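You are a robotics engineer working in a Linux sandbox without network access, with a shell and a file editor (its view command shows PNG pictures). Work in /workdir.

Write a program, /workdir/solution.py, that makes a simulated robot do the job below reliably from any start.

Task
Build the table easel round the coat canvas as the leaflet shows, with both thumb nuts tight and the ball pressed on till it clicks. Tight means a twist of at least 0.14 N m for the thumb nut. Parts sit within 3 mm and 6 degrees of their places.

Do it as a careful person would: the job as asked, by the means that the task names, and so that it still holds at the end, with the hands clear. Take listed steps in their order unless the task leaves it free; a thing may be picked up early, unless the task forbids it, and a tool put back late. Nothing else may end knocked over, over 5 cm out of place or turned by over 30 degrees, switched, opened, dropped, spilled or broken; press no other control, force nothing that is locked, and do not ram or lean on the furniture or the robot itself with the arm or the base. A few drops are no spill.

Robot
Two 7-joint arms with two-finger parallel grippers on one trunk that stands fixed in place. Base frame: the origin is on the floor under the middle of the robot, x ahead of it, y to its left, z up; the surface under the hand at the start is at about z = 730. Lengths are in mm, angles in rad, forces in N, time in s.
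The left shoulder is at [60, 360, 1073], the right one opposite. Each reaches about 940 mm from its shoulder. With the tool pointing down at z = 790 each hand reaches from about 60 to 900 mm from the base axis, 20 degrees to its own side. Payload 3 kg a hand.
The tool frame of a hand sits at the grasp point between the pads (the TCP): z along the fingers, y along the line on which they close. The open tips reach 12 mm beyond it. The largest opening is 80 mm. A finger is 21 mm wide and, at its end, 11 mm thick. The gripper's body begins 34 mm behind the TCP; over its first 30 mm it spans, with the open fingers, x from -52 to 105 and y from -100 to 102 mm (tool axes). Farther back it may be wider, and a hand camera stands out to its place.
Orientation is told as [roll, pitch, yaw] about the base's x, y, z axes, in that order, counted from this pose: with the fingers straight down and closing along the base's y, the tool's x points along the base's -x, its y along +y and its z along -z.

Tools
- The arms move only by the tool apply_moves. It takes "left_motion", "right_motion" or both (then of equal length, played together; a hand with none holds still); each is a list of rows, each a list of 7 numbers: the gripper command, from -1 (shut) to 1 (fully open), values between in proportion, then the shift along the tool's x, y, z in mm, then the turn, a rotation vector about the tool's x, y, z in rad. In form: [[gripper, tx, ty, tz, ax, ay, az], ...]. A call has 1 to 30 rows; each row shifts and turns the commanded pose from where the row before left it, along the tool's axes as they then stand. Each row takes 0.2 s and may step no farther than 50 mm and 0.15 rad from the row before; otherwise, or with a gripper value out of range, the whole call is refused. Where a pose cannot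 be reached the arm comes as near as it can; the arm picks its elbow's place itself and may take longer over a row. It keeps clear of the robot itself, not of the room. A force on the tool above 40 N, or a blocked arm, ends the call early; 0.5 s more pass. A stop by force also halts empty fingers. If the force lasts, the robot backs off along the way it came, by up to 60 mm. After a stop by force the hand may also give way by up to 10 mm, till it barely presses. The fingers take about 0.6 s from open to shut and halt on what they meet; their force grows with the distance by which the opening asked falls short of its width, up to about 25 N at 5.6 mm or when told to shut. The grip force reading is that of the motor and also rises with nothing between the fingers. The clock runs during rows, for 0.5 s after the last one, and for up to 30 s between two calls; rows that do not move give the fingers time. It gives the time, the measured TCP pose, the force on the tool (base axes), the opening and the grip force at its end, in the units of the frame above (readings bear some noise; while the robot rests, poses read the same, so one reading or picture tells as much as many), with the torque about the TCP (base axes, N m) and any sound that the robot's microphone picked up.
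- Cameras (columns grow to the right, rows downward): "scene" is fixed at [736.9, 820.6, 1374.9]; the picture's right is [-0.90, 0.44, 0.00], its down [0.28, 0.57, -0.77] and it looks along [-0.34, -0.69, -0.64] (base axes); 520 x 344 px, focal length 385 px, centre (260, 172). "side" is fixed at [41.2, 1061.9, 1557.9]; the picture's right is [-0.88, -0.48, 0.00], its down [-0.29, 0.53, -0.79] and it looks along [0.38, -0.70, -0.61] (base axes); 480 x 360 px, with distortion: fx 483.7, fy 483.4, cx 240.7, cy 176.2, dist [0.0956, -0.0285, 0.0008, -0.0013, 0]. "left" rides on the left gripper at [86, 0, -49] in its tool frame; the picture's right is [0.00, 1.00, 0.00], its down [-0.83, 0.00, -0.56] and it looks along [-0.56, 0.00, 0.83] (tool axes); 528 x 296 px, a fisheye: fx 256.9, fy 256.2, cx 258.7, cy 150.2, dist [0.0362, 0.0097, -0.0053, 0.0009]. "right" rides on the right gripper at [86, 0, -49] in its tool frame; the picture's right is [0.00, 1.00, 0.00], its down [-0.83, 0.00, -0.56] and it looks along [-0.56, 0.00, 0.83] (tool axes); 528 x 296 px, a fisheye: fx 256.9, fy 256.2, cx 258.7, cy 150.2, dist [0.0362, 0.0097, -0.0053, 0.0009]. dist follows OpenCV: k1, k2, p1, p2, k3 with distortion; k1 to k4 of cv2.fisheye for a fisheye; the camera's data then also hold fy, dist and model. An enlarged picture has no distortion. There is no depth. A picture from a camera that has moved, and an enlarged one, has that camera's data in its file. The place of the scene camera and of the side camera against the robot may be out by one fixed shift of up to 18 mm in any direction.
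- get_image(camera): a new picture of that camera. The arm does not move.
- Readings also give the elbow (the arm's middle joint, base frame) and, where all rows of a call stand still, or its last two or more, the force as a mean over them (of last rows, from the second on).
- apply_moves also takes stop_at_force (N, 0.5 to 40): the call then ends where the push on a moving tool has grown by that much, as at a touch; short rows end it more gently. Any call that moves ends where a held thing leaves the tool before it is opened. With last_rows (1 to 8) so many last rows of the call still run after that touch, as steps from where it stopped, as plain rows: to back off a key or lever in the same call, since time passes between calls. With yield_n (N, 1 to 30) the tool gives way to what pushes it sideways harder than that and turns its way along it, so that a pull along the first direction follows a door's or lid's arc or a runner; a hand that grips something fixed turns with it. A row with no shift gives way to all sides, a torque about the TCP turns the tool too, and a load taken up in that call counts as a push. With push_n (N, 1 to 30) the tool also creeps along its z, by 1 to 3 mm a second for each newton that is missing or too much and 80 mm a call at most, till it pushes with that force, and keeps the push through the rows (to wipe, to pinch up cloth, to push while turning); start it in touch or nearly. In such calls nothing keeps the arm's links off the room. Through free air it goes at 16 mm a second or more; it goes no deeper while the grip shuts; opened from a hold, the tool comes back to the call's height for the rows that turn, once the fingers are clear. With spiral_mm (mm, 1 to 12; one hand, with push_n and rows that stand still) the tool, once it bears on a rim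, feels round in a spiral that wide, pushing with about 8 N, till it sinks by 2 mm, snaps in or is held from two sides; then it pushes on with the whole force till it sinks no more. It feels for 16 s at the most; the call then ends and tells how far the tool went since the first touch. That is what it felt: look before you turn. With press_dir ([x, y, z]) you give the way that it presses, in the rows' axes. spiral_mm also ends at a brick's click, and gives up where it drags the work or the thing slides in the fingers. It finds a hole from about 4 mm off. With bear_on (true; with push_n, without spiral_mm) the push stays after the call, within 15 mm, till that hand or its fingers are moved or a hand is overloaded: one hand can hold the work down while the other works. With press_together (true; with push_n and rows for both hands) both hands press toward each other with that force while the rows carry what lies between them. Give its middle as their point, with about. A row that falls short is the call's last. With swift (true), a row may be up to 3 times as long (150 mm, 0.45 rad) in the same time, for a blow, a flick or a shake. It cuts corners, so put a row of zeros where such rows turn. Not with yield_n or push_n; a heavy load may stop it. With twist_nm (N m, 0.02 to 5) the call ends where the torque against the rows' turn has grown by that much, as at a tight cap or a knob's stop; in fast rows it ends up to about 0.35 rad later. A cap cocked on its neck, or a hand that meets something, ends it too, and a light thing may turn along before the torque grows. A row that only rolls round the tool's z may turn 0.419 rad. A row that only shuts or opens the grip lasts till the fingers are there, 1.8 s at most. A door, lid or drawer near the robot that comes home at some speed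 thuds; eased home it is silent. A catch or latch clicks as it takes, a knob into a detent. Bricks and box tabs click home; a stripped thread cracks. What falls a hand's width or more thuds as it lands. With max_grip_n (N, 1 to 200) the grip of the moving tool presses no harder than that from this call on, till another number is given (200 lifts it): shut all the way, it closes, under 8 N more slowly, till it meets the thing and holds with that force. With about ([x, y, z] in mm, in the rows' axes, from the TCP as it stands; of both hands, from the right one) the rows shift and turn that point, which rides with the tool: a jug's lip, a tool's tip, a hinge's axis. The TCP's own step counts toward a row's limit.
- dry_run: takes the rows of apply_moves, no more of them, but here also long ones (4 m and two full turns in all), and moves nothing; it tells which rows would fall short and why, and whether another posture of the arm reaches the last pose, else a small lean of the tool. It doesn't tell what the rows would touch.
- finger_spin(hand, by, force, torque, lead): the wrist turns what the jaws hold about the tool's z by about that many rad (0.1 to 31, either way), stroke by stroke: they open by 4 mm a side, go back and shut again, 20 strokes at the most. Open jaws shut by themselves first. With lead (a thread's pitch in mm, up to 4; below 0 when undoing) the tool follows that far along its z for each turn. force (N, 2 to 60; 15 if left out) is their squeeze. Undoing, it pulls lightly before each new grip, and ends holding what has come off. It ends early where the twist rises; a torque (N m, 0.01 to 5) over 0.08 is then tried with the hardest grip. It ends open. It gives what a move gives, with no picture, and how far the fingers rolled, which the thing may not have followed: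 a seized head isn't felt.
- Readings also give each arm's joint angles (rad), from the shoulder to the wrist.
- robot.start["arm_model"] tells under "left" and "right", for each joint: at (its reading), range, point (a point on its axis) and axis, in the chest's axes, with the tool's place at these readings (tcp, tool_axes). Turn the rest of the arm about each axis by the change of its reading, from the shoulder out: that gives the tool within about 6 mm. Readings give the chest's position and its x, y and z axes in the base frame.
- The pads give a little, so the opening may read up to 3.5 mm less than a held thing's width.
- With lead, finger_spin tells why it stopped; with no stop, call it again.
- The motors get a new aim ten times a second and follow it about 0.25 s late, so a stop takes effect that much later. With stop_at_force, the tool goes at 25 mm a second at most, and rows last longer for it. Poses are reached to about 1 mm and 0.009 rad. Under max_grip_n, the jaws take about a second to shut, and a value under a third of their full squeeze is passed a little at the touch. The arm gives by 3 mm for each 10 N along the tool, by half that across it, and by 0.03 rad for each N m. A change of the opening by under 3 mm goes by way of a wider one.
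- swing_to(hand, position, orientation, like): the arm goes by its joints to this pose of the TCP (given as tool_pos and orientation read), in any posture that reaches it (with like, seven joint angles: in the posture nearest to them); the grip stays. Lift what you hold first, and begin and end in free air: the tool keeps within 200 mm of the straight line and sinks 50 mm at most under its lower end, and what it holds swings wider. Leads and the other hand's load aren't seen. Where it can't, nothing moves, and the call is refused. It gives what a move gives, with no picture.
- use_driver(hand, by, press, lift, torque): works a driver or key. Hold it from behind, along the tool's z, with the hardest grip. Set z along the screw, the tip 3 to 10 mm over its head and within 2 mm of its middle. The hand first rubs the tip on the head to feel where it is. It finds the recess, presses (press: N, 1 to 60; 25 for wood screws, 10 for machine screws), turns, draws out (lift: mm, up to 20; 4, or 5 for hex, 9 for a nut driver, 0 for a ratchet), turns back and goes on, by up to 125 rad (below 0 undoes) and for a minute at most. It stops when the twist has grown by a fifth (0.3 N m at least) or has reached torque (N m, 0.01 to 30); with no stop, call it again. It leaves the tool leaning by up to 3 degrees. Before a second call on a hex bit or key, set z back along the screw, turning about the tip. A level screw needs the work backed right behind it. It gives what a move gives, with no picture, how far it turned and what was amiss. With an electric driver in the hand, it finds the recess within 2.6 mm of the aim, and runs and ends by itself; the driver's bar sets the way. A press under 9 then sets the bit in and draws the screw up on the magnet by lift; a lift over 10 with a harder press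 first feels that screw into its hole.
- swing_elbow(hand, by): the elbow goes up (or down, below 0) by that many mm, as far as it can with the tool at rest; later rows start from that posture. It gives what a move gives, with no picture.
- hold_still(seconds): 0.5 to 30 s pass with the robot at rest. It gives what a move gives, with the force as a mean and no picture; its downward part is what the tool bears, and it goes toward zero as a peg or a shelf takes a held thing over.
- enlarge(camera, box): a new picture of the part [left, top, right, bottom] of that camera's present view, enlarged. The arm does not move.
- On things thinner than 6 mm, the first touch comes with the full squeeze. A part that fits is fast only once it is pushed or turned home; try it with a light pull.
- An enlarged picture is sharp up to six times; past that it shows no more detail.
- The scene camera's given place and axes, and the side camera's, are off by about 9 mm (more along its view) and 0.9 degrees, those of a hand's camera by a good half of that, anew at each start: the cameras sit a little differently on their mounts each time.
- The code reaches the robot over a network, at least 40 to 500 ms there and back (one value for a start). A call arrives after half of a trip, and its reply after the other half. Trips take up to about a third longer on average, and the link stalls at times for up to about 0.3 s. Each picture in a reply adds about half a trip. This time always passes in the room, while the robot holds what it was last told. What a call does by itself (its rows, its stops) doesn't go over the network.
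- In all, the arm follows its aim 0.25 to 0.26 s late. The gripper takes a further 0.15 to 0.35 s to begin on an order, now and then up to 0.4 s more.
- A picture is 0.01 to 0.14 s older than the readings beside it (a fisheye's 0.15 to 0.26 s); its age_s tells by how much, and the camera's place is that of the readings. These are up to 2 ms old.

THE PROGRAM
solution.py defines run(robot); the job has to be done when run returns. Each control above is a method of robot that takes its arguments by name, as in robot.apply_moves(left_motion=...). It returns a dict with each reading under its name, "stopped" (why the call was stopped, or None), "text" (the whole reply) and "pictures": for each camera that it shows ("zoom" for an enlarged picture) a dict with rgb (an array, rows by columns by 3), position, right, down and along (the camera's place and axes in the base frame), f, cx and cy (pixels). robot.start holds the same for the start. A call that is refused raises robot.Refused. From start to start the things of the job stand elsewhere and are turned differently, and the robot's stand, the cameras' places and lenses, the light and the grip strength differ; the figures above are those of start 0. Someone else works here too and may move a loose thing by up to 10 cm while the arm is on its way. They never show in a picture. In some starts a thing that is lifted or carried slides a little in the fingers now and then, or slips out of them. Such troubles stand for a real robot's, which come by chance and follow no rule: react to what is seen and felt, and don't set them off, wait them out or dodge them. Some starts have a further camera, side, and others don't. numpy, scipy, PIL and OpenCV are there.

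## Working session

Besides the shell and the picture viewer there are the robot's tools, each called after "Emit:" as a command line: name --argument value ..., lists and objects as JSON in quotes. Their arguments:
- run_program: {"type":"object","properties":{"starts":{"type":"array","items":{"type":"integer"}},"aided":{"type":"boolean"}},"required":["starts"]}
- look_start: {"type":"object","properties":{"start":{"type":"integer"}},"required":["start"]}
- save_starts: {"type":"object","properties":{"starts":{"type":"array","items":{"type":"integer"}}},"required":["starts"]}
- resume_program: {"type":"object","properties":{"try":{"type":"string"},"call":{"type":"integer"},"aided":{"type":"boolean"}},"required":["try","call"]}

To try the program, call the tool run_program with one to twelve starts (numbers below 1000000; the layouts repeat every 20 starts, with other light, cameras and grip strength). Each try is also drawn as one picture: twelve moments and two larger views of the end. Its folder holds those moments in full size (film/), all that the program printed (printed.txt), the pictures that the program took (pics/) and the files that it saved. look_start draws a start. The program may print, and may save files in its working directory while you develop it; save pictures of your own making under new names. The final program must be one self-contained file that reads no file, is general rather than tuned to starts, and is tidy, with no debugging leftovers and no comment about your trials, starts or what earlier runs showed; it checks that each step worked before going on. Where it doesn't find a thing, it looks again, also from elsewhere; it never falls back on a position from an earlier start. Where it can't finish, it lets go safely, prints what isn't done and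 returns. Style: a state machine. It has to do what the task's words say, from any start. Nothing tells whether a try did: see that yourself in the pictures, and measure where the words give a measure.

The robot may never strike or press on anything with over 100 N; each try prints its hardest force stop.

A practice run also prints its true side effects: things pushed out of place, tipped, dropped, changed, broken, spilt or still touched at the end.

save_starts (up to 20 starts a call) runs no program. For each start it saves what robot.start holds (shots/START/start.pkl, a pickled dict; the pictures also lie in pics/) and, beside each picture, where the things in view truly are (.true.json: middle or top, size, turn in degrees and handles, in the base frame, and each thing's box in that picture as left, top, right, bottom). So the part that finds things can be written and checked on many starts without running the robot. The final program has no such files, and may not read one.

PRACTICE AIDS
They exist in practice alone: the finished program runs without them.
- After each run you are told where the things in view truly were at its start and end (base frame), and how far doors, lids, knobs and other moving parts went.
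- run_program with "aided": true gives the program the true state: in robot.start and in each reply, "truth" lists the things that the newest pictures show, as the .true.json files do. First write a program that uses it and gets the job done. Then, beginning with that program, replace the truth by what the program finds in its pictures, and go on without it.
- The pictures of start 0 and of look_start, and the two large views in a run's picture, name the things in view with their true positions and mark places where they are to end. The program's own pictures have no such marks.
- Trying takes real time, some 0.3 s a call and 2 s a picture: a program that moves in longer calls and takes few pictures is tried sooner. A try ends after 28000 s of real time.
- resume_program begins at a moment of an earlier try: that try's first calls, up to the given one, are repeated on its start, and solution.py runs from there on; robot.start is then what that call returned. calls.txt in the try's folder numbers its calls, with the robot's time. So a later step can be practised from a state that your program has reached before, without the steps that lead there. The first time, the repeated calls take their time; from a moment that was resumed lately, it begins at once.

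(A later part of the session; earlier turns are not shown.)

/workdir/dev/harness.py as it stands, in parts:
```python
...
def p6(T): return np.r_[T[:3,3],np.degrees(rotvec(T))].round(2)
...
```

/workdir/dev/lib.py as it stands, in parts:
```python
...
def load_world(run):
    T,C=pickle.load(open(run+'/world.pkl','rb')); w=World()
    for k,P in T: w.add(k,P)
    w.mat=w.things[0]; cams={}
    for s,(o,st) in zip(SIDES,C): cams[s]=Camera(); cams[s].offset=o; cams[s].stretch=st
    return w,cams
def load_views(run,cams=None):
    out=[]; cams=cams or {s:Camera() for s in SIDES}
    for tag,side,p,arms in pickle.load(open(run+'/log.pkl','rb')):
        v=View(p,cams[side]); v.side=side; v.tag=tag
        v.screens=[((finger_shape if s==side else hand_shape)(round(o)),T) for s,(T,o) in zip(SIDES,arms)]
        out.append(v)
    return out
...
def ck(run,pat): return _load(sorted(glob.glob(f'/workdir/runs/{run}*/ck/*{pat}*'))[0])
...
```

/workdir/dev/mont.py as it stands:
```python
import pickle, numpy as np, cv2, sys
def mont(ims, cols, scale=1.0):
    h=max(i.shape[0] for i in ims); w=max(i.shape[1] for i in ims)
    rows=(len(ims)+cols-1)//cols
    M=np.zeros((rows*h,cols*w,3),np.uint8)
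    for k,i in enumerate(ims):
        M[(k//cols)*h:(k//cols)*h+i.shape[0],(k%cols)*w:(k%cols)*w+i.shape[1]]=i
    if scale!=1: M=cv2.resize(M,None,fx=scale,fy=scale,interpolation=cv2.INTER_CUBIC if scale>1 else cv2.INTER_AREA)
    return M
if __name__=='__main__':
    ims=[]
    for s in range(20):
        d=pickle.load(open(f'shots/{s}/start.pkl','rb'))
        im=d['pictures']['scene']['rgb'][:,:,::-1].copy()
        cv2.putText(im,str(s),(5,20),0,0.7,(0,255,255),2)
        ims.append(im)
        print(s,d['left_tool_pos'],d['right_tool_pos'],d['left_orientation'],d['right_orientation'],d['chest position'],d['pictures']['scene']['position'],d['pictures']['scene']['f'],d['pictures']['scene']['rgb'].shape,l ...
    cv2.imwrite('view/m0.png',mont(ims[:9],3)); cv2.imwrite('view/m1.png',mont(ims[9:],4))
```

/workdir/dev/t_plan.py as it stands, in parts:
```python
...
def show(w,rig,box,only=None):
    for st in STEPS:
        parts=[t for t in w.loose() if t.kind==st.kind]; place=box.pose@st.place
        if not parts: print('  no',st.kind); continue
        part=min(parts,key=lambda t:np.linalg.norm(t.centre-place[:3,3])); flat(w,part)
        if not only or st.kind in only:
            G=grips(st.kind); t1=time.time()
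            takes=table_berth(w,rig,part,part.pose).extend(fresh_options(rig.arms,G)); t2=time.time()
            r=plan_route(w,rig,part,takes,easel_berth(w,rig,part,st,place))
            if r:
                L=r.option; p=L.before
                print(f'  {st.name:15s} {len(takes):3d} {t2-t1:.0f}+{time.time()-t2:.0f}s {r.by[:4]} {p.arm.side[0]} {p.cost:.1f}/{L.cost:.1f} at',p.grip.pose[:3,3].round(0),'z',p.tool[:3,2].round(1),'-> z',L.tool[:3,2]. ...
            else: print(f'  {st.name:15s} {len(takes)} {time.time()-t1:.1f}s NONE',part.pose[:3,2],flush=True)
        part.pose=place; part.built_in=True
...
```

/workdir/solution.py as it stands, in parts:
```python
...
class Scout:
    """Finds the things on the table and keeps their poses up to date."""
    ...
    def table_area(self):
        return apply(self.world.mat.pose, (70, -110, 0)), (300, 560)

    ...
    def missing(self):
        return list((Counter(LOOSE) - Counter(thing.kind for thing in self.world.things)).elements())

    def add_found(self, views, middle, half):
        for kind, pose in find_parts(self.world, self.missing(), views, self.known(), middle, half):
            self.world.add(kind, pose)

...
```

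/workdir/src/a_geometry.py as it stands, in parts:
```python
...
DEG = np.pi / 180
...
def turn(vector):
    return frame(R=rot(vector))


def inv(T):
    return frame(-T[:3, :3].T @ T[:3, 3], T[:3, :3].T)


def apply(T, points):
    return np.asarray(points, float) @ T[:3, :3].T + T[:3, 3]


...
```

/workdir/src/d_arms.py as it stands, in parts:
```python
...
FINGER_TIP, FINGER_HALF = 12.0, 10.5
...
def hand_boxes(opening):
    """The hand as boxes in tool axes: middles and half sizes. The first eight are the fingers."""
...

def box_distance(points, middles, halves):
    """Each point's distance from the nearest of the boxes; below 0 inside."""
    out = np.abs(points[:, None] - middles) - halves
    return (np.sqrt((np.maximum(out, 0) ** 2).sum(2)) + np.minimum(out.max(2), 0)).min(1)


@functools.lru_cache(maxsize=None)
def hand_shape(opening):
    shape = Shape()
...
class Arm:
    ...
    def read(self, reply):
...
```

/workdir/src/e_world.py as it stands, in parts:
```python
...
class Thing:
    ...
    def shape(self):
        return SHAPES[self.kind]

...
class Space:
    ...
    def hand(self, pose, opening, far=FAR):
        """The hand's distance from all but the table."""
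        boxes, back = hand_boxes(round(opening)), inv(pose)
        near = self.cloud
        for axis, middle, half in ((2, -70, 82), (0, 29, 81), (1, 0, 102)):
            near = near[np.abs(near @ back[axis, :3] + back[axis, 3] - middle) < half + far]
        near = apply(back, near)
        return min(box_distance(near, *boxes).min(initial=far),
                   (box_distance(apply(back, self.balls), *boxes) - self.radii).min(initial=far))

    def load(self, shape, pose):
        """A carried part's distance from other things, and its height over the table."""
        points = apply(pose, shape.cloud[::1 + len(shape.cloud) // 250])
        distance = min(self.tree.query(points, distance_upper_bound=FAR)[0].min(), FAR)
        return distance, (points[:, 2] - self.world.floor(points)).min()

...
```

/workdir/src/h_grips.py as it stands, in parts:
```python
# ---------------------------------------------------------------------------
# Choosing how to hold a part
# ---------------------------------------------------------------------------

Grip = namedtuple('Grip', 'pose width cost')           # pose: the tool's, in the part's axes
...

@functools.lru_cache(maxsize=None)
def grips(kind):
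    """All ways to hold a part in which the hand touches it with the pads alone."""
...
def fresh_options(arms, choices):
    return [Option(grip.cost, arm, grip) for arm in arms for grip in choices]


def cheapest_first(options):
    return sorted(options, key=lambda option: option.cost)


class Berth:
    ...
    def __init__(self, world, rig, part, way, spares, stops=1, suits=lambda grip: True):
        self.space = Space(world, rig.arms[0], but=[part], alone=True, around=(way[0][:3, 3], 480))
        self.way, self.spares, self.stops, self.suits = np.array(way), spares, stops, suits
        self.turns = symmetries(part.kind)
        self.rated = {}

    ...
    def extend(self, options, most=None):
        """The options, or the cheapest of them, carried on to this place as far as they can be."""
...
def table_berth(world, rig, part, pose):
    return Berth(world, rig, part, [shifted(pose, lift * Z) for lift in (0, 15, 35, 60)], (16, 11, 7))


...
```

Emit:
run_program --starts '[1,2,3,4,5,6,7,8,9,10]'

```text
start 1: the simulator could not run this start; take another

start 2: the simulator could not run this start; take another

start 3: the program ran to its end; ended at 100 s after 68 calls; force stops 0; side effects: none; picture: runs/018_start3/film.png
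truly, at the start (base frame, mm): easel upright middle [465.0, 367.0, 753.0], turned 109.0 degrees; brass peg middle [807.0, -103.0, 750.0], turned -29.0 degrees; easel upright middle [517.0, 367.0, 753.0], turned 109.0 degrees; brass peg middle [400.0, -22.0, 750.0], turned -147.0 degrees; easel ledge middle [587.0, 365.0, 746.0], turned -90.0 degrees; head rail middle [665.0, 365.0, 747.0], turned -90.0 degrees; easel mast middle [725.0, 366.0, 755.0], turned 162.0 degrees; coat canvas middle [720.0, -145.0, 813.0], turned -90.0 degrees; canvas clamp middle [786.0, -188.0, 742.0], turned 123.0 degrees; pencil drawer middle [445.0, 197.0, 749.0], turned -1.0 degrees; blue water pot middle [452.0, -241.0, 745.0], turned -53.0 degrees; short red brush middle [643.0, -95.0, 751.0], turned -180.0 degrees; thumb nut middle [543.0, 2.0, 745.0], turned 171.0 degrees; thumb nut middle [641.0, -233.0, 741.0], turned 179.0 degrees; ball finial middle [477.0, 31.0, 750.0], turned 151.0 degrees; easel box middle [638.0, 130.0, 770.0], turned -90.0 degrees
truly, at the end (base frame, mm): easel upright middle [465.0, 367.0, 753.0], turned 109.0 degrees; brass peg middle [807.0, -103.0, 750.0], turned -29.0 degrees; easel upright middle [517.0, 367.0, 753.0], turned 109.0 degrees; brass peg middle [400.0, -22.0, 750.0], turned -147.0 degrees; easel ledge middle [587.0, 365.0, 746.0], turned -90.0 degrees; head rail middle [665.0, 365.0, 747.0], turned -90.0 degrees; easel mast middle [725.0, 366.0, 755.0], turned 162.0 degrees; coat canvas middle [720.0, -145.0, 813.0], turned -90.0 degrees; canvas clamp middle [786.0, -188.0, 742.0], turned 123.0 degrees; pencil drawer middle [445.0, 197.0, 749.0], turned -1.0 degrees; blue water pot middle [452.0, -241.0, 745.0], turned -53.0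 degrees; short red brush middle [643.0, -95.0, 751.0], turned -180.0 degrees; thumb nut middle [543.0, 2.0, 745.0], turned 171.0 degrees; thumb nut middle [641.0, -233.0, 741.0], turned 179.0 degrees; ball finial middle [477.0, 31.0, 750.0], turned 151.0 degrees; easel box middle [638.0, 130.0, 770.0], turned -90.0 degrees
stopped as asked

start 4: the program ran to its end; ended at 92 s after 69 calls; force stops 0; side effects: none; picture: runs/018_start4/film.png
truly, at the start (base frame, mm): easel upright middle [515.0, 317.0, 753.0], turned 108.0 degrees; brass peg middle [534.0, -48.0, 744.0], turned -114.0 degrees; easel upright middle [567.0, 317.0, 753.0], turned 108.0 degrees; brass peg middle [440.0, -237.0, 750.0], turned 45.0 degrees; easel ledge middle [641.0, 294.0, 746.0], turned -80.0 degrees; head rail middle [715.0, 315.0, 747.0], turned -90.0 degrees; easel mast middle [775.0, 316.0, 755.0], turned 154.0 degrees; coat canvas middle [770.0, -195.0, 813.0], turned -90.0 degrees; canvas clamp middle [828.0, -253.0, 742.0], turned 136.0 degrees; pencil drawer middle [506.0, 19.0, 749.0], turned 98.0 degrees; blue water pot middle [647.0, -129.0, 753.0], turned 25.0 degrees; short red brush middle [693.0, -145.0, 751.0], turned -180.0 degrees; thumb nut middle [605.0, -321.0, 737.0], turned -148.0 degrees; thumb nut middle [578.0, -247.0, 745.0], turned 30.0 degrees; ball finial middle [683.0, -246.0, 750.0], turned 91.0 degrees; easel box middle [687.0, 80.0, 770.0], turned -90.0 degrees
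truly, at the end (base frame, mm): easel upright middle [515.0, 317.0, 753.0], turned 108.0 degrees; brass peg middle [534.0, -48.0, 744.0], turned -114.0 degrees; easel upright middle [567.0, 317.0, 753.0], turned 108.0 degrees; brass peg middle [440.0, -237.0, 750.0], turned 45.0 degrees; easel ledge middle [641.0, 294.0, 746.0], turned -80.0 degrees; head rail middle [715.0, 315.0, 747.0], turned -90.0 degrees; easel mast middle [775.0, 316.0, 755.0], turned 154.0 degrees; coat canvas middle [770.0, -195.0, 813.0], turned -90.0 degrees; canvas clamp middle [828.0, -253.0, 742.0], turned 136.0 degrees; pencil drawer middle [506.0, 19.0, 749.0], turned 98.0 degrees; blue water pot middle [647.0, -129.0, 753.0], turned 25.0 degrees; short red brush middle [693.0, -145.0, 751.0], turned -180.0 degrees; thumb nut middle [605.0, -321.0, 737.0], turned -148.0 degrees; thumb nut middle [578.0, -247.0, 745.0], turned 30.0 degrees; ball finial middle [683.0, -246.0, 750.0], turned 91.0 degrees; easel box middle [687.0, 80.0, 770.0], turned -90.0 degrees
stopped as asked

start 5: the simulator could not run this start; take another

start 6: the program ran to its end; ended at 86 s after 68 calls; force stops 0; side effects: none; picture: runs/018_start6/film.png
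truly, at the start (base frame, mm): easel upright middle [515.0, 317.0, 753.0], turned 108.0 degrees; brass peg middle [636.0, -240.0, 744.0], turned -66.0 degrees; easel upright middle [567.0, 317.0, 753.0], turned 108.0 degrees; brass peg middle [794.0, -5.0, 744.0], turned 65.0 degrees; easel ledge middle [637.0, 315.0, 746.0], turned -90.0 degrees; head rail middle [715.0, 315.0, 747.0], turned -90.0 degrees; easel mast middle [775.0, 316.0, 755.0], turned 155.0 degrees; coat canvas middle [770.0, -195.0, 813.0], turned -90.0 degrees; canvas clamp middle [492.0, -225.0, 746.0], turned 125.0 degrees; pencil drawer middle [608.0, -350.0, 741.0], turned -47.0 degrees; blue water pot middle [570.0, 37.0, 753.0], turned -107.0 degrees; short red brush middle [693.0, -145.0, 751.0], turned -180.0 degrees; thumb nut middle [489.0, -11.0, 745.0], turned -131.0 degrees; thumb nut middle [643.0, -98.0, 745.0], turned 137.0 degrees; ball finial middle [578.0, -35.0, 750.0], turned -128.0 degrees; easel box middle [687.0, 80.0, 770.0], turned -90.0 degrees
truly, at the end (base frame, mm): easel upright middle [515.0, 317.0, 753.0], turned 108.0 degrees; brass peg middle [636.0, -240.0, 744.0], turned -66.0 degrees; easel upright middle [567.0, 317.0, 753.0], turned 108.0 degrees; brass peg middle [794.0, -5.0, 744.0], turned 65.0 degrees; easel ledge middle [637.0, 315.0, 746.0], turned -90.0 degrees; head rail middle [715.0, 315.0, 747.0], turned -90.0 degrees; easel mast middle [775.0, 316.0, 755.0], turned 155.0 degrees; coat canvas middle [770.0, -195.0, 813.0], turned -90.0 degrees; canvas clamp middle [492.0, -225.0, 746.0], turned 125.0 degrees; pencil drawer middle [608.0, -350.0, 741.0], turned -47.0 degrees; blue water pot middle [570.0, 37.0, 753.0], turned -107.0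 degrees; short red brush middle [693.0, -145.0, 751.0], turned -180.0 degrees; thumb nut middle [489.0, -11.0, 745.0], turned -131.0 degrees; thumb nut middle [643.0, -98.0, 745.0], turned 137.0 degrees; ball finial middle [578.0, -35.0, 750.0], turned -128.0 degrees; easel box middle [687.0, 80.0, 770.0], turned -90.0 degrees
stopped as asked

start 7: the program ran to its end; ended at 85 s after 69 calls; force stops 0; side effects: none; picture: runs/018_start7/film.png
truly, at the start (base frame, mm): easel upright middle [515.0, 367.0, 753.0], turned 107.0 degrees; brass peg middle [462.0, -256.0, 750.0], turned -177.0 degrees; easel upright middle [567.0, 367.0, 753.0], turned 107.0 degrees; brass peg middle [522.0, -269.0, 750.0], turned 30.0 degrees; easel ledge middle [713.0, 439.0, 746.0], turned -80.0 degrees; head rail middle [516.0, 164.0, 747.0], turned 93.0 degrees; easel mast middle [775.0, 366.0, 755.0], turned 156.0 degrees; coat canvas middle [770.0, -145.0, 813.0], turned -90.0 degrees; canvas clamp middle [658.0, 268.0, 746.0], turned -102.0 degrees; pencil drawer middle [563.0, -25.0, 749.0], turned -90.0 degrees; blue water pot middle [473.0, -180.0, 753.0], turned 29.0 degrees; short red brush middle [693.0, -95.0, 751.0], turned -180.0 degrees; thumb nut middle [848.0, -150.0, 737.0], turned 58.0 degrees; thumb nut middle [674.0, -279.0, 737.0], turned -88.0 degrees; ball finial middle [603.0, -91.0, 750.0], turned 134.0 degrees; easel box middle [687.0, 130.0, 770.0], turned -90.0 degrees
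truly, at the end (base frame, mm): easel upright middle [515.0, 367.0, 753.0], turned 107.0 degrees; brass peg middle [462.0, -256.0, 750.0], turned -177.0 degrees; easel upright middle [567.0, 367.0, 753.0], turned 107.0 degrees; brass peg middle [522.0, -269.0, 750.0], turned 30.0 degrees; easel ledge middle [713.0, 439.0, 746.0], turned -80.0 degrees; head rail middle [516.0, 164.0, 747.0], turned 93.0 degrees; easel mast middle [775.0, 366.0, 755.0], turned 156.0 degrees; coat canvas middle [770.0, -145.0, 813.0], turned -90.0 degrees; canvas clamp middle [658.0, 268.0, 746.0], turned -102.0 degrees; pencil drawer middle [563.0, -25.0, 749.0], turned -90.0 degrees; blue water pot middle [473.0, -180.0, 753.0], turned 29.0 degrees; short red brush middle [693.0, -95.0, 751.0], turned -180.0 degrees; thumb nut middle [848.0, -150.0, 737.0], turned 58.0 degrees; thumb nut middle [674.0, -279.0, 737.0], turned -88.0 degrees; ball finial middle [603.0, -91.0, 750.0], turned 134.0 degrees; easel box middle [687.0, 130.0, 770.0], turned -90.0 degrees
stopped as asked

start 8: the program ran to its end; ended at 98 s after 69 calls; force stops 0; side effects: none; picture: runs/018_start8/film.png
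truly, at the start (base frame, mm): easel upright middle [515.0, 167.0, 753.0], turned 106.0 degrees; brass peg middle [554.0, -332.0, 744.0], turned 36.0 degrees; easel upright middle [567.0, 167.0, 753.0], turned 106.0 degrees; brass peg middle [719.0, -193.0, 744.0], turned 10.0 degrees; easel ledge middle [637.0, 165.0, 746.0], turned -90.0 degrees; head rail middle [727.0, 236.0, 747.0], turned -78.0 degrees; easel mast middle [775.0, 166.0, 755.0], turned 152.0 degrees; coat canvas middle [770.0, -345.0, 813.0], turned -90.0 degrees; canvas clamp middle [532.0, -27.0, 746.0], turned -177.0 degrees; pencil drawer middle [563.0, -225.0, 749.0], turned -90.0 degrees; blue water pot middle [455.0, -268.0, 749.0], turned 48.0 degrees; short red brush middle [693.0, -295.0, 751.0], turned -180.0 degrees; thumb nut middle [525.0, -81.0, 745.0], turned -147.0 degrees; thumb nut middle [600.0, -332.0, 745.0], turned -95.0 degrees; ball finial middle [862.0, -320.0, 742.0], turned -126.0 degrees; easel box middle [688.0, -70.0, 770.0], turned -90.0 degrees
truly, at the end (base frame, mm): easel upright middle [515.0, 167.0, 753.0], turned 106.0 degrees; brass peg middle [554.0, -332.0, 744.0], turned 36.0 degrees; easel upright middle [567.0, 167.0, 753.0], turned 106.0 degrees; brass peg middle [719.0, -193.0, 744.0], turned 10.0 degrees; easel ledge middle [637.0, 165.0, 746.0], turned -90.0 degrees; head rail middle [727.0, 236.0, 747.0], turned -78.0 degrees; easel mast middle [775.0, 166.0, 755.0], turned 152.0 degrees; coat canvas middle [770.0, -345.0, 813.0], turned -90.0 degrees; canvas clamp middle [532.0, -27.0, 746.0], turned -177.0 degrees; pencil drawer middle [563.0, -225.0, 749.0], turned -90.0 degrees; blue water pot middle [455.0, -268.0, 749.0], turned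 48.0 degrees; short red brush middle [693.0, -295.0, 751.0], turned -180.0 degrees; thumb nut middle [525.0, -81.0, 745.0], turned -147.0 degrees; thumb nut middle [600.0, -332.0, 745.0], turned -95.0 degrees; ball finial middle [862.0, -320.0, 742.0], turned -126.0 degrees; easel box middle [688.0, -70.0, 770.0], turned -90.0 degrees
stopped as asked

start 9: the program ran to its end; ended at 85 s after 68 calls; force stops 0; side effects: none; picture: runs/018_start9/film.png
truly, at the start (base frame, mm): easel upright middle [365.0, 217.0, 753.0], turned 102.0 degrees; brass peg middle [402.0, -362.0, 744.0], turned -29.0 degrees; easel upright middle [417.0, 217.0, 753.0], turned 102.0 degrees; brass peg middle [458.0, -258.0, 744.0], turned 35.0 degrees; easel ledge middle [371.0, 64.0, 746.0], turned -18.0 degrees; head rail middle [614.0, 306.0, 747.0], turned 11.0 degrees; easel mast middle [625.0, 216.0, 755.0], turned 142.0 degrees; coat canvas middle [620.0, -295.0, 813.0], turned -90.0 degrees; canvas clamp middle [700.0, -292.0, 738.0], turned 110.0 degrees; pencil drawer middle [354.0, -203.0, 749.0], turned 116.0 degrees; blue water pot middle [422.0, -494.0, 745.0], turned 139.0 degrees; short red brush middle [543.0, -245.0, 751.0], turned -180.0 degrees; thumb nut middle [357.0, -102.0, 745.0], turned 43.0 degrees; thumb nut middle [428.0, -50.0, 745.0], turned 152.0 degrees; ball finial middle [370.0, -13.0, 750.0], turned 24.0 degrees; easel leaflet middle [818.0, -7.0, 863.0], turned -78.0 degrees
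truly, at the end (base frame, mm): easel upright middle [365.0, 217.0, 753.0], turned 102.0 degrees; brass peg middle [402.0, -362.0, 744.0], turned -29.0 degrees; easel upright middle [417.0, 217.0, 753.0], turned 102.0 degrees; brass peg middle [458.0, -258.0, 744.0], turned 35.0 degrees; easel ledge middle [371.0, 64.0, 746.0], turned -18.0 degrees; head rail middle [614.0, 306.0, 747.0], turned 11.0 degrees; easel mast middle [625.0, 216.0, 755.0], turned 142.0 degrees; coat canvas middle [620.0, -295.0, 813.0], turned -90.0 degrees; canvas clamp middle [700.0, -292.0, 738.0], turned 110.0 degrees; pencil drawer middle [354.0, -203.0, 749.0], turned 116.0 degrees; blue water pot middle [422.0, -494.0, 745.0], turned 139.0 degrees; short red brush middle [543.0, -245.0, 751.0], turned -180.0 degrees; thumb nut middle [357.0, -102.0, 745.0], turned 43.0 degrees; thumb nut middle [428.0, -50.0, 745.0], turned 152.0 degrees; ball finial middle [370.0, -13.0, 750.0], turned 24.0 degrees; easel box middle [538.0, -20.0, 770.0], turned -90.0 degrees
stopped as asked

start 10: the program ran to its end; ended at 97 s after 68 calls; force stops 0; side effects: none; picture: runs/018_start10/film.png
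truly, at the start (base frame, mm): easel upright middle [515.0, 317.0, 753.0], turned 109.0 degrees; brass peg middle [458.0, -32.0, 750.0], turned 29.0 degrees; easel upright middle [567.0, 317.0, 753.0], turned 109.0 degrees; brass peg middle [808.0, -232.0, 744.0], turned -76.0 degrees; easel ledge middle [628.0, 372.0, 746.0], turned 87.0 degrees; head rail middle [705.0, 258.0, 747.0], turned 104.0 degrees; easel mast middle [775.0, 316.0, 755.0], turned 156.0 degrees; coat canvas middle [770.0, -195.0, 813.0], turned -90.0 degrees; canvas clamp middle [573.0, 156.0, 746.0], turned -176.0 degrees; pencil drawer middle [637.0, -313.0, 746.0], turned -34.0 degrees; blue water pot middle [513.0, 106.0, 753.0], turned -78.0 degrees; short red brush middle [693.0, -145.0, 751.0], turned -180.0 degrees; thumb nut middle [560.0, -157.0, 745.0], turned -132.0 degrees; thumb nut middle [528.0, -279.0, 739.0], turned 1.0 degrees; ball finial middle [483.0, -303.0, 742.0], turned 94.0 degrees; easel box middle [688.0, 80.0, 770.0], turned -90.0 degrees
truly, at the end (base frame, mm): easel upright middle [515.0, 317.0, 753.0], turned 109.0 degrees; brass peg middle [458.0, -32.0, 750.0], turned 29.0 degrees; easel upright middle [567.0, 317.0, 753.0], turned 109.0 degrees; brass peg middle [808.0, -232.0, 744.0], turned -76.0 degrees; easel ledge middle [628.0, 372.0, 746.0], turned 87.0 degrees; head rail middle [705.0, 258.0, 747.0], turned 104.0 degrees; easel mast middle [775.0, 316.0, 755.0], turned 156.0 degrees; coat canvas middle [770.0, -195.0, 813.0], turned -90.0 degrees; canvas clamp middle [573.0, 156.0, 746.0], turned -176.0 degrees; pencil drawer middle [637.0, -313.0, 746.0], turned -34.0 degrees; blue water pot middle [513.0, 106.0, 753.0], turned -78.0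 degrees; short red brush middle [693.0, -145.0, 751.0], turned -180.0 degrees; thumb nut middle [560.0, -157.0, 745.0], turned -132.0 degrees; thumb nut middle [528.0, -279.0, 739.0], turned 1.0 degrees; ball finial middle [483.0, -303.0, 742.0], turned 94.0 degrees; easel box middle [688.0, 80.0, 770.0], turned -90.0 degrees
stopped as asked
```

```bash
cd /workdir; ls -d runs/018*; for s in 1 2 5; do ls runs/018_start$s 2>/dev/null | tr '\n' ' '; tail -2 runs/018_start$s/replies.txt 2>/dev/null | cut -c1-150; done; for s in 3 4 6 7 8 9 10; do tail -1 runs/018_start$s/log.txt; done; free -m; df -h /workdir | tail -1; dmesg 2>/dev/null | tail -3; cat /sys/fs/cgroup/memory.events /sys/fs/cgroup/memory.max /sys/fs/cgroup/memory.peak 2>/dev/null | tr '\n' ' '
```

```text
runs/018_start1
runs/018_start10
runs/018_start2
runs/018_start3
runs/018_start4
runs/018_start5
runs/018_start6
runs/018_start7
runs/018_start8
runs/018_start9
ck log.txt pics printed.txt replies.txt solution.py 67 hold_still {'seconds': 0.6} clock: 95.1 | left_tool_pos: [742.3, 18.0, 955.9] | left_orientation: [-0.063, 0.312, 1.012] | left_ft_force: [0.3, 0.1
68 enlarge {'camera': 'left', 'box': [127, 0, 390, 263]} 1.64 times; it has an f, cx and cy of its own
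ck log.txt pics printed.txt replies.txt solution.py 67 hold_still {'seconds': 0.6} clock: 102.6 | left_tool_pos: [710.2, 10.0, 947.4] | left_orientation: [-0.063, 0.311, 0.581] | left_ft_force: [-0.1, 0
68 enlarge {'camera': 'left', 'box': [129, 0, 393, 264]} 1.63 times; it has an f, cx and cy of its own
ck log.txt pics printed.txt replies.txt solution.py 67 hold_still {'seconds': 0.6} clock: 87.1 | left_tool_pos: [618.9, 144.8, 945.6] | left_orientation: [0.068, 0.311, -0.594] | left_ft_force: [0.1, 0.
68 enlarge {'camera': 'left', 'box': [130, 0, 395, 264]} 1.63 times; it has an f, cx and cy of its own
[68 100s] == right_upright FIND cpu 118 real 949
[69 91s] == right_upright FIND cpu 123 real 957
[68 85s] == right_upright FIND cpu 114 real 943
[69 85s] == right_upright FIND cpu 113 real 930
[69 97s] == right_upright FIND cpu 114 real 945
[68 85s] == right_upright FIND cpu 120 real 916
[68 97s] == right_upright FIND cpu 114 real 915
               total        used        free      shared  buff/cache   available
Mem:            3991         373        3498          13         338        3618
Swap:              0           0           0
/dev/vda        252G  2.4G   79G   3% /
```

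```bash
cd /workdir; cat > /tmp/a.py <<'E'
import resource,cProfile,pstats,time
t=time.process_time()
exec(open('/workdir/dev/lib.py').read())
cv2.setNumThreads(1)
print('import',time.process_time()-t,resource.getrusage(0).ru_maxrss/1e3)
w,cams=load_world('runs/009_start4'); views=[v for v in load_views('runs/009_start4',cams)][4:24]; print(len(views))
w.things=[t for t in w.things if t.built_in or t.kind=='canvas']
sc=Scout(None,w); sc.box=[t for t in w.things if t.kind=='box'][0]
pr=cProfile.Profile(); pr.enable()
sc.add_found(views,*sc.table_area())
pr.disable(); print(sc.missing(),resource.getrusage(0).ru_maxrss/1e3)
pstats.Stats(pr).sort_stats('cumtime').print_stats(22)
E
python3 /tmp/a.py | cut -c1-150 | grep -v '^$'; nproc; python3 -c "import numpy; numpy.show_config()" | grep -i -A3 '"blas"' | head -5; env | grep -i thread
```

```text
import 1.6630315050000002 118.272
20
[] 388.412
         10850340 function calls (10850314 primitive calls) in 33.569 seconds
   Ordered by: cumulative time
   List reduced from 275 to 22 due to restriction <22>
   ncalls  tottime  percall  cumtime  percall filename:lineno(function)
        1    0.000    0.000   33.569   33.569 /workdir/src/g_scout.py:137(add_found)
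        1    0.002    0.002   33.569   33.569 /workdir/src/f_search.py:210(find_parts)
       32    0.001    0.000   20.328    0.635 /workdir/src/f_search.py:187(identify)
       96    0.006    0.000   20.230    0.211 /workdir/src/f_search.py:200(ranked)
      472    0.225    0.000   15.617    0.033 /workdir/src/c_vision.py:157(fit)
       11    0.110    0.010   12.633    1.148 /workdir/src/f_search.py:140(guesses)
     9922    0.426    0.000   12.567    0.001 /workdir/src/c_vision.py:103(visible_edges)
      860    9.580    0.011    9.580    0.011 {filter2D}
     9922    0.263    0.000    8.233    0.001 /workdir/src/a_geometry.py:219(edges)
    11874    1.876    0.000    5.563    0.000 /workdir/src/a_geometry.py:193(_contour)
      472    0.005    0.000    4.605    0.010 /workdir/src/f_search.py:194(rating)
     9621    1.184    0.000    3.519    0.000 /workdir/src/c_vision.py:118(nearest_edges)
    15137    1.896    0.000    3.403    0.000 /workdir/src/a_geometry.py:179(blocks)
    10118    0.117    0.000    3.102    0.000 {built-in method builtins.sum}
      472    0.028    0.000    2.904    0.006 /workdir/src/c_vision.py:187(agreement)
    11103    0.414    0.000    2.604    0.000 /workdir/src/c_vision.py:77(screened)
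    10125    0.024    0.000    2.590    0.000 /workdir/src/c_vision.py:64(hidden)
   360170    2.526    0.000    2.526    0.000 {method 'reduce' of 'numpy.ufunc' objects}
       33    0.164    0.005    2.452    0.074 /workdir/src/f_search.py:104(plan_view)
      486    0.007    0.000    1.709    0.004 /workdir/src/f_search.py:98(colour_match)
    30183    0.057    0.000    1.695    0.000 /workdir/src/c_vision.py:97(sample)
    10206    0.014    0.000    1.691    0.000 /workdir/src/f_search.py:100(<genexpr>)
2
    "blas": {
      "name": "scipy-openblas",
      "found": true,
      "version": "0.3.30",
numpy/__config__.py:155: UserWarning: Install `pyyaml` for better output
  warnings.warn("Install `pyyaml` for better output", stacklevel=1)
```

```bash
cd /workdir; cat > /tmp/a.py <<'E'
__name__='x'
import cProfile,pstats
exec(open('/workdir/dev/t_plan.py').read())
b=ck('018_start4','FIND'); w,rig,box=b.world,b.rig,b.scout.box
for k in ('peg','pot','brush'): grips(k)
pr=cProfile.Profile(); pr.enable()
show(w,rig,box,('peg','pot','brush'))
pr.disable(); pstats.Stats(pr).sort_stats('cumtime').print_stats(14)
for s in (3,4,6,7,8,9,10):
    b=ck(f'018_start{s}','FIND'); L=[t for t in b.world.things if t.kind=='leaflet'][0]; m=[t for t in b.world.things if t.kind=='mast'][0]
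    print(s,p6(inv(b.world.mat.pose)@L.pose)[[0,1,5]],apply(inv(L.pose),m.centre),b.scout.missing())
E
python3 /tmp/a.py | cut -c1-150 | grep -v '^$'
```

```text
  right peg        60 1+3s dire r 2.3/3.1 at [-10.   0.  31.] z [ 0.3 -0.1 -0.9] -> z [ 0.2 -0.5 -0.9] x [1.  0.2 0.2] 2
  left peg        132 2+9s dire r 0.3/0.8 at [ 0.  0. 36.] z [-0.5 -0.1 -0.9] -> z [ 0.8  0.  -0.6] x [0.6 0.  0.8] 1
  pot              52 4+7s dire l 0.5/0.6 at [ 0.  0. 27.] z [-0.2 -0.3 -0.9] -> z [ 0.2  0.2 -0.9] x [-0.7 -0.7 -0.3] 0
  brush            57 2+16s dire r 1.5/3.3 at [ 0. -7. -7.] z [ 0. -0. -1.] -> z [ 0.6  0.  -0.8] x [ 0. -1.  0.] 3
         1645860 function calls (1644466 primitive calls) in 43.040 seconds
   Ordered by: cumulative time
   List reduced from 245 to 14 due to restriction <14>
   ncalls  tottime  percall  cumtime  percall filename:lineno(function)
        1    0.003    0.003   43.041   43.041 <string>:13(show)
        8    0.048    0.006   42.970    5.371 /workdir/src/h_grips.py:136(extend)
     3289    0.180    0.000   37.585    0.011 /workdir/src/h_grips.py:112(rate)
     6469    0.117    0.000   37.270    0.006 /workdir/src/h_grips.py:104(room)
    12527    4.974    0.000   36.487    0.003 /workdir/src/e_world.py:77(hand)
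        4    0.000    0.000   34.434    8.609 /workdir/src/h_grips.py:276(plan_route)
    25054    8.982    0.000   30.680    0.001 /workdir/src/d_arms.py:40(box_distance)
   137502   21.832    0.000   21.832    0.000 {method 'reduce' of 'numpy.ufunc' objects}
    25658    0.041    0.000   14.521    0.001 {method 'max' of 'numpy.ndarray' objects}
    25102    0.055    0.000    6.071    0.000 {method 'sum' of 'numpy.ndarray' objects}
       32    1.104    0.035    3.979    0.124 /workdir/src/d_arms.py:102(solve)
     2496    1.434    0.001    1.752    0.001 /workdir/src/d_arms.py:75(forward)
3 [221.4   32.41  -4.43] [-101.09  197.01   28.53] []
4 [223.36  67.13  -1.16] [-91.47 167.39  21.97] []
6 [224.35 -23.34  -4.11] [-107.4   252.46   22.31] []
7 [218.95  28.06 -10.03] [-118.48  190.29   23.05] []
8 [193.07  23.34  -1.56] [-63.62 211.28  26.58] []
9 [234.39  -6.48  11.8 ] [-47.06 257.85  34.35] []
10 [212.1   73.8    1.64] [-71.84 164.67  29.52] []
```

```bash
cd /workdir; cat > dev/ed.py <<'E'
def sub(fn,a,b,n=1):
    fn='/workdir/src/'+fn if '/' not in fn else fn
    s=open(fn).read(); assert s.count(a)>=1,(fn,a[:60]); open(fn,'w').write(s.replace(a,b) if n==0 else s.replace(a,b,n))
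def cut(fn,a,b,new):
    """replace from the start of a up to (not including) b; b=None: to the end"""
    fn='/workdir/src/'+fn if '/' not in fn else fn
    s=open(fn).read(); i=s.index(a); j=len(s) if b is None else s.index(b,i+1); open(fn,'w').write(s[:i]+new+s[j:])
E
python3 - <<'E'
exec(open('dev/ed.py').read())
cut('d_arms.py','def box_distance','@functools','''def box_distance(points, middles, halves):
    """Each point's distance from the nearest of the boxes; below 0 inside."""
    points, middles, halves = (np.asarray(a.T, np.float32, 'C') for a in (points, middles, halves))
    out = np.abs(points[:, None] - middles[..., None]) - halves[..., None]
    return (np.sqrt((np.maximum(out, 0) ** 2).sum(0)) + np.minimum(out.max(0), 0)).min(0)


''')
cut('e_world.py','        boxes, back = hand_boxes','    def load','''        boxes, back = hand_boxes(round(opening)), inv(pose)
        x, y, z = near = (back[:3, :3] @ self.cloud.T + back[:3, 3:]).astype(np.float32)
        slab = (np.abs(x) < 44 + far) & (np.abs(y) < 102 + far) | (np.abs(x - 29) < 81 + far) & (np.abs(y) < 18 + far)
        fingers = (np.abs(x) < FINGER_HALF + far) & (np.abs(y) < opening / 2 + 25 + far) & (z < FINGER_TIP + far)
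        near = near[:, (z > -152 - far) & (slab & (z < far - 35) | fingers)]
        return min(box_distance(near.T, *boxes).min(initial=far),
                   (box_distance(apply(back, self.balls), *boxes) - self.radii).min(initial=far))

''')
sub('h_grips.py','around=(way[0][:3, 3], 480))','around=(way[0][:3, 3], 330 + part.shape.radius))')
sub('h_grips.py','''

# ---------------------------------------------------------------------------
# Changing the grip''','''

def plan_takes(world, rig, part):
    """The ways to pick a part up, the cheapest first. A thin bar may be taken askew: it rolls as the fingers shut."""
    options, found = fresh_options(rig.arms, grips(part.kind)), []
    for skew in (0, 11, 22) if part.kind in ('mast', 'upright') else (0,):
        for sign in {np.sign(skew), -np.sign(skew)} if not found or found[0].cost > 2 else ():
            berth = table_berth(world, rig, part, part.pose @ turn(sign * skew * DEG * Z))
            found = cheapest_first(found + [take._replace(cost=take.cost + 0.1 * skew) for take in berth.extend(options)])
    return found


# ---------------------------------------------------------------------------
# Changing the grip''')
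sub('/workdir/dev/t_plan.py','table_berth(w,rig,part,part.pose).extend(fresh_options(rig.arms,G))','plan_takes(w,rig,part)')
E
python3 /tmp/a.py | cut -c1-150 | grep -v '^$' | head -16;  python3 dev/t_plan.py 016:0068
```

```text
  right peg        60 0+1s dire r 2.3/3.1 at [-10.   0.  31.] z [ 0.3 -0.1 -0.9] -> z [ 0.2 -0.5 -0.9] x [1.  0.2 0.2] 2
  left peg        132 2+2s dire r 0.3/0.8 at [ 0.  0. 36.] z [-0.5 -0.1 -0.9] -> z [ 0.8  0.  -0.6] x [0.6 0.  0.8] 1
  pot              52 2+1s dire l 0.5/0.6 at [ 0.  0. 27.] z [-0.2 -0.3 -0.9] -> z [ 0.2  0.2 -0.9] x [-0.7 -0.7 -0.3] 0
  brush            57 1+2s dire r 1.5/3.3 at [ 0. -7. -7.] z [ 0. -0. -1.] -> z [ 0.6  0.  -0.8] x [ 0. -1.  0.] 3
         1809308 function calls (1807914 primitive calls) in 11.608 seconds
   Ordered by: cumulative time
   List reduced from 249 to 14 due to restriction <14>
   ncalls  tottime  percall  cumtime  percall filename:lineno(function)
        1    0.001    0.001   11.609   11.609 <string>:13(show)
        8    0.039    0.005   11.539    1.442 /workdir/src/h_grips.py:136(extend)
        4    0.000    0.000    6.566    1.641 /workdir/src/h_grips.py:286(plan_route)
     3289    0.138    0.000    6.239    0.002 /workdir/src/h_grips.py:112(rate)
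     6465    0.079    0.000    5.994    0.001 /workdir/src/h_grips.py:104(room)
    12511    3.098    0.000    5.311    0.000 /workdir/src/e_world.py:77(hand)
        4    0.001    0.000    5.004    1.251 /workdir/src/h_grips.py:165(plan_takes)
       32    1.096    0.034    3.905    0.122 /workdir/src/d_arms.py:103(solve)
start 016:0068 [587.97 179.8  739.01]
  right upright   132 1+1s dire l 0.6/0.8 at [ 0. -1. 85.] z [-0.  0. -1.] -> z [ 0. -1. -0.] x [0.1 0.  1. ] 0
  left upright    137 1+1s dire l 0.3/0.4 at [ 0.  5. 85.] z [ 0.   0.5 -0.9] -> z [-0.1 -0.9 -0.5] x [-0.1  0.5 -0.9] 0
  right peg         4 0+13s stop r 2.9/5.9 at [-7.  0. 20.] z [ 0. -0. -1.] -> z [-0. -0. -1.] x [-0.7 -0.7  0. ] 0
  left peg         60 2+1s dire r 0.3/0.8 at [ 0.  0. 36.] z [-0.5 -0.  -0.9] -> z [ 0.8  0.  -0.6] x [0.6 0.  0.8] 1
  ledge           121 1+0s dire l 1.1/1.9 at [-12.  12.  16.] z [-0.  0. -1.] -> z [-0.1 -0.  -1. ] x [-0.  1.  0.] 0
  head rail        19 0+0s dire l 1.4/1.5 at [  0. -35.  16.] z [-0.  -0.3 -0.9] -> z [-0.1  0.3 -0.9] x [0.  0.9 0.3] 0
  right thumb nut  52 1+0s dire l 1.1/1.6 at [ 0.  0. 16.] z [ 0.2  0.4 -0.9] -> z [-0.1 -0.  -1. ] x [-0.  1.  0.] 0
  left thumb nut   32 1+0s dire l 1.0/1.6 at [ 0.  0. 16.] z [ 0. -0. -1.] -> z [-0.1 -0.  -1. ] x [ 1.   0.3 -0.1] 0
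  mast             88 1+0s dire l 1.6/1.7 at [ 0.  4. 52.] z [ 0.2  0.3 -0.9] -> z [-0.  -0.9 -0.3] x [-0.1  0.3 -0.9] 0
  canvas          414 2+1s dire l 1.0/1.0 at [  0.  34. 142.] z [ 0.  -0.3 -0.9] -> z [-0.1 -0.3 -0.9] x [-0.1  0.9 -0.3] 0
  clamp           110 0+0s dire l 1.0/1.3 at [-13.   0.  18.] z [-0.4  0.1 -0.9] -> z [-0.5 -0.  -0.9] x [ 0.9  0.  -0.5] 0
  ball             21 0+1s dire r 0.3/0.5 at [-2.  0. 16.] z [ 0. -0. -1.] -> z [-0.1  0.3 -0.9] x [-0.  -0.9 -0.3] 0
  drawer          235 1+1s dire r 0.1/0.1 at [40.  0. 13.] z [-0.  0. -1.] -> z [ 0.  0. -1.] x [-1. -0. -0.] 0
  pot              66 1+2s dire r 0.4/0.5 at [ 0.  0. 26.] z [-0.2 -0.  -1. ] -> z [ 0.1  0.1 -1. ] x [-0.7 -0.7 -0.2] 0
  brush            77 1+3s dire r 1.2/3.1 at [ 0. -7. -9.] z [ 0.   0.2 -1. ] -> z [ 0.6  0.2 -0.8] x [ 0.1 -1.  -0.1] 3
```

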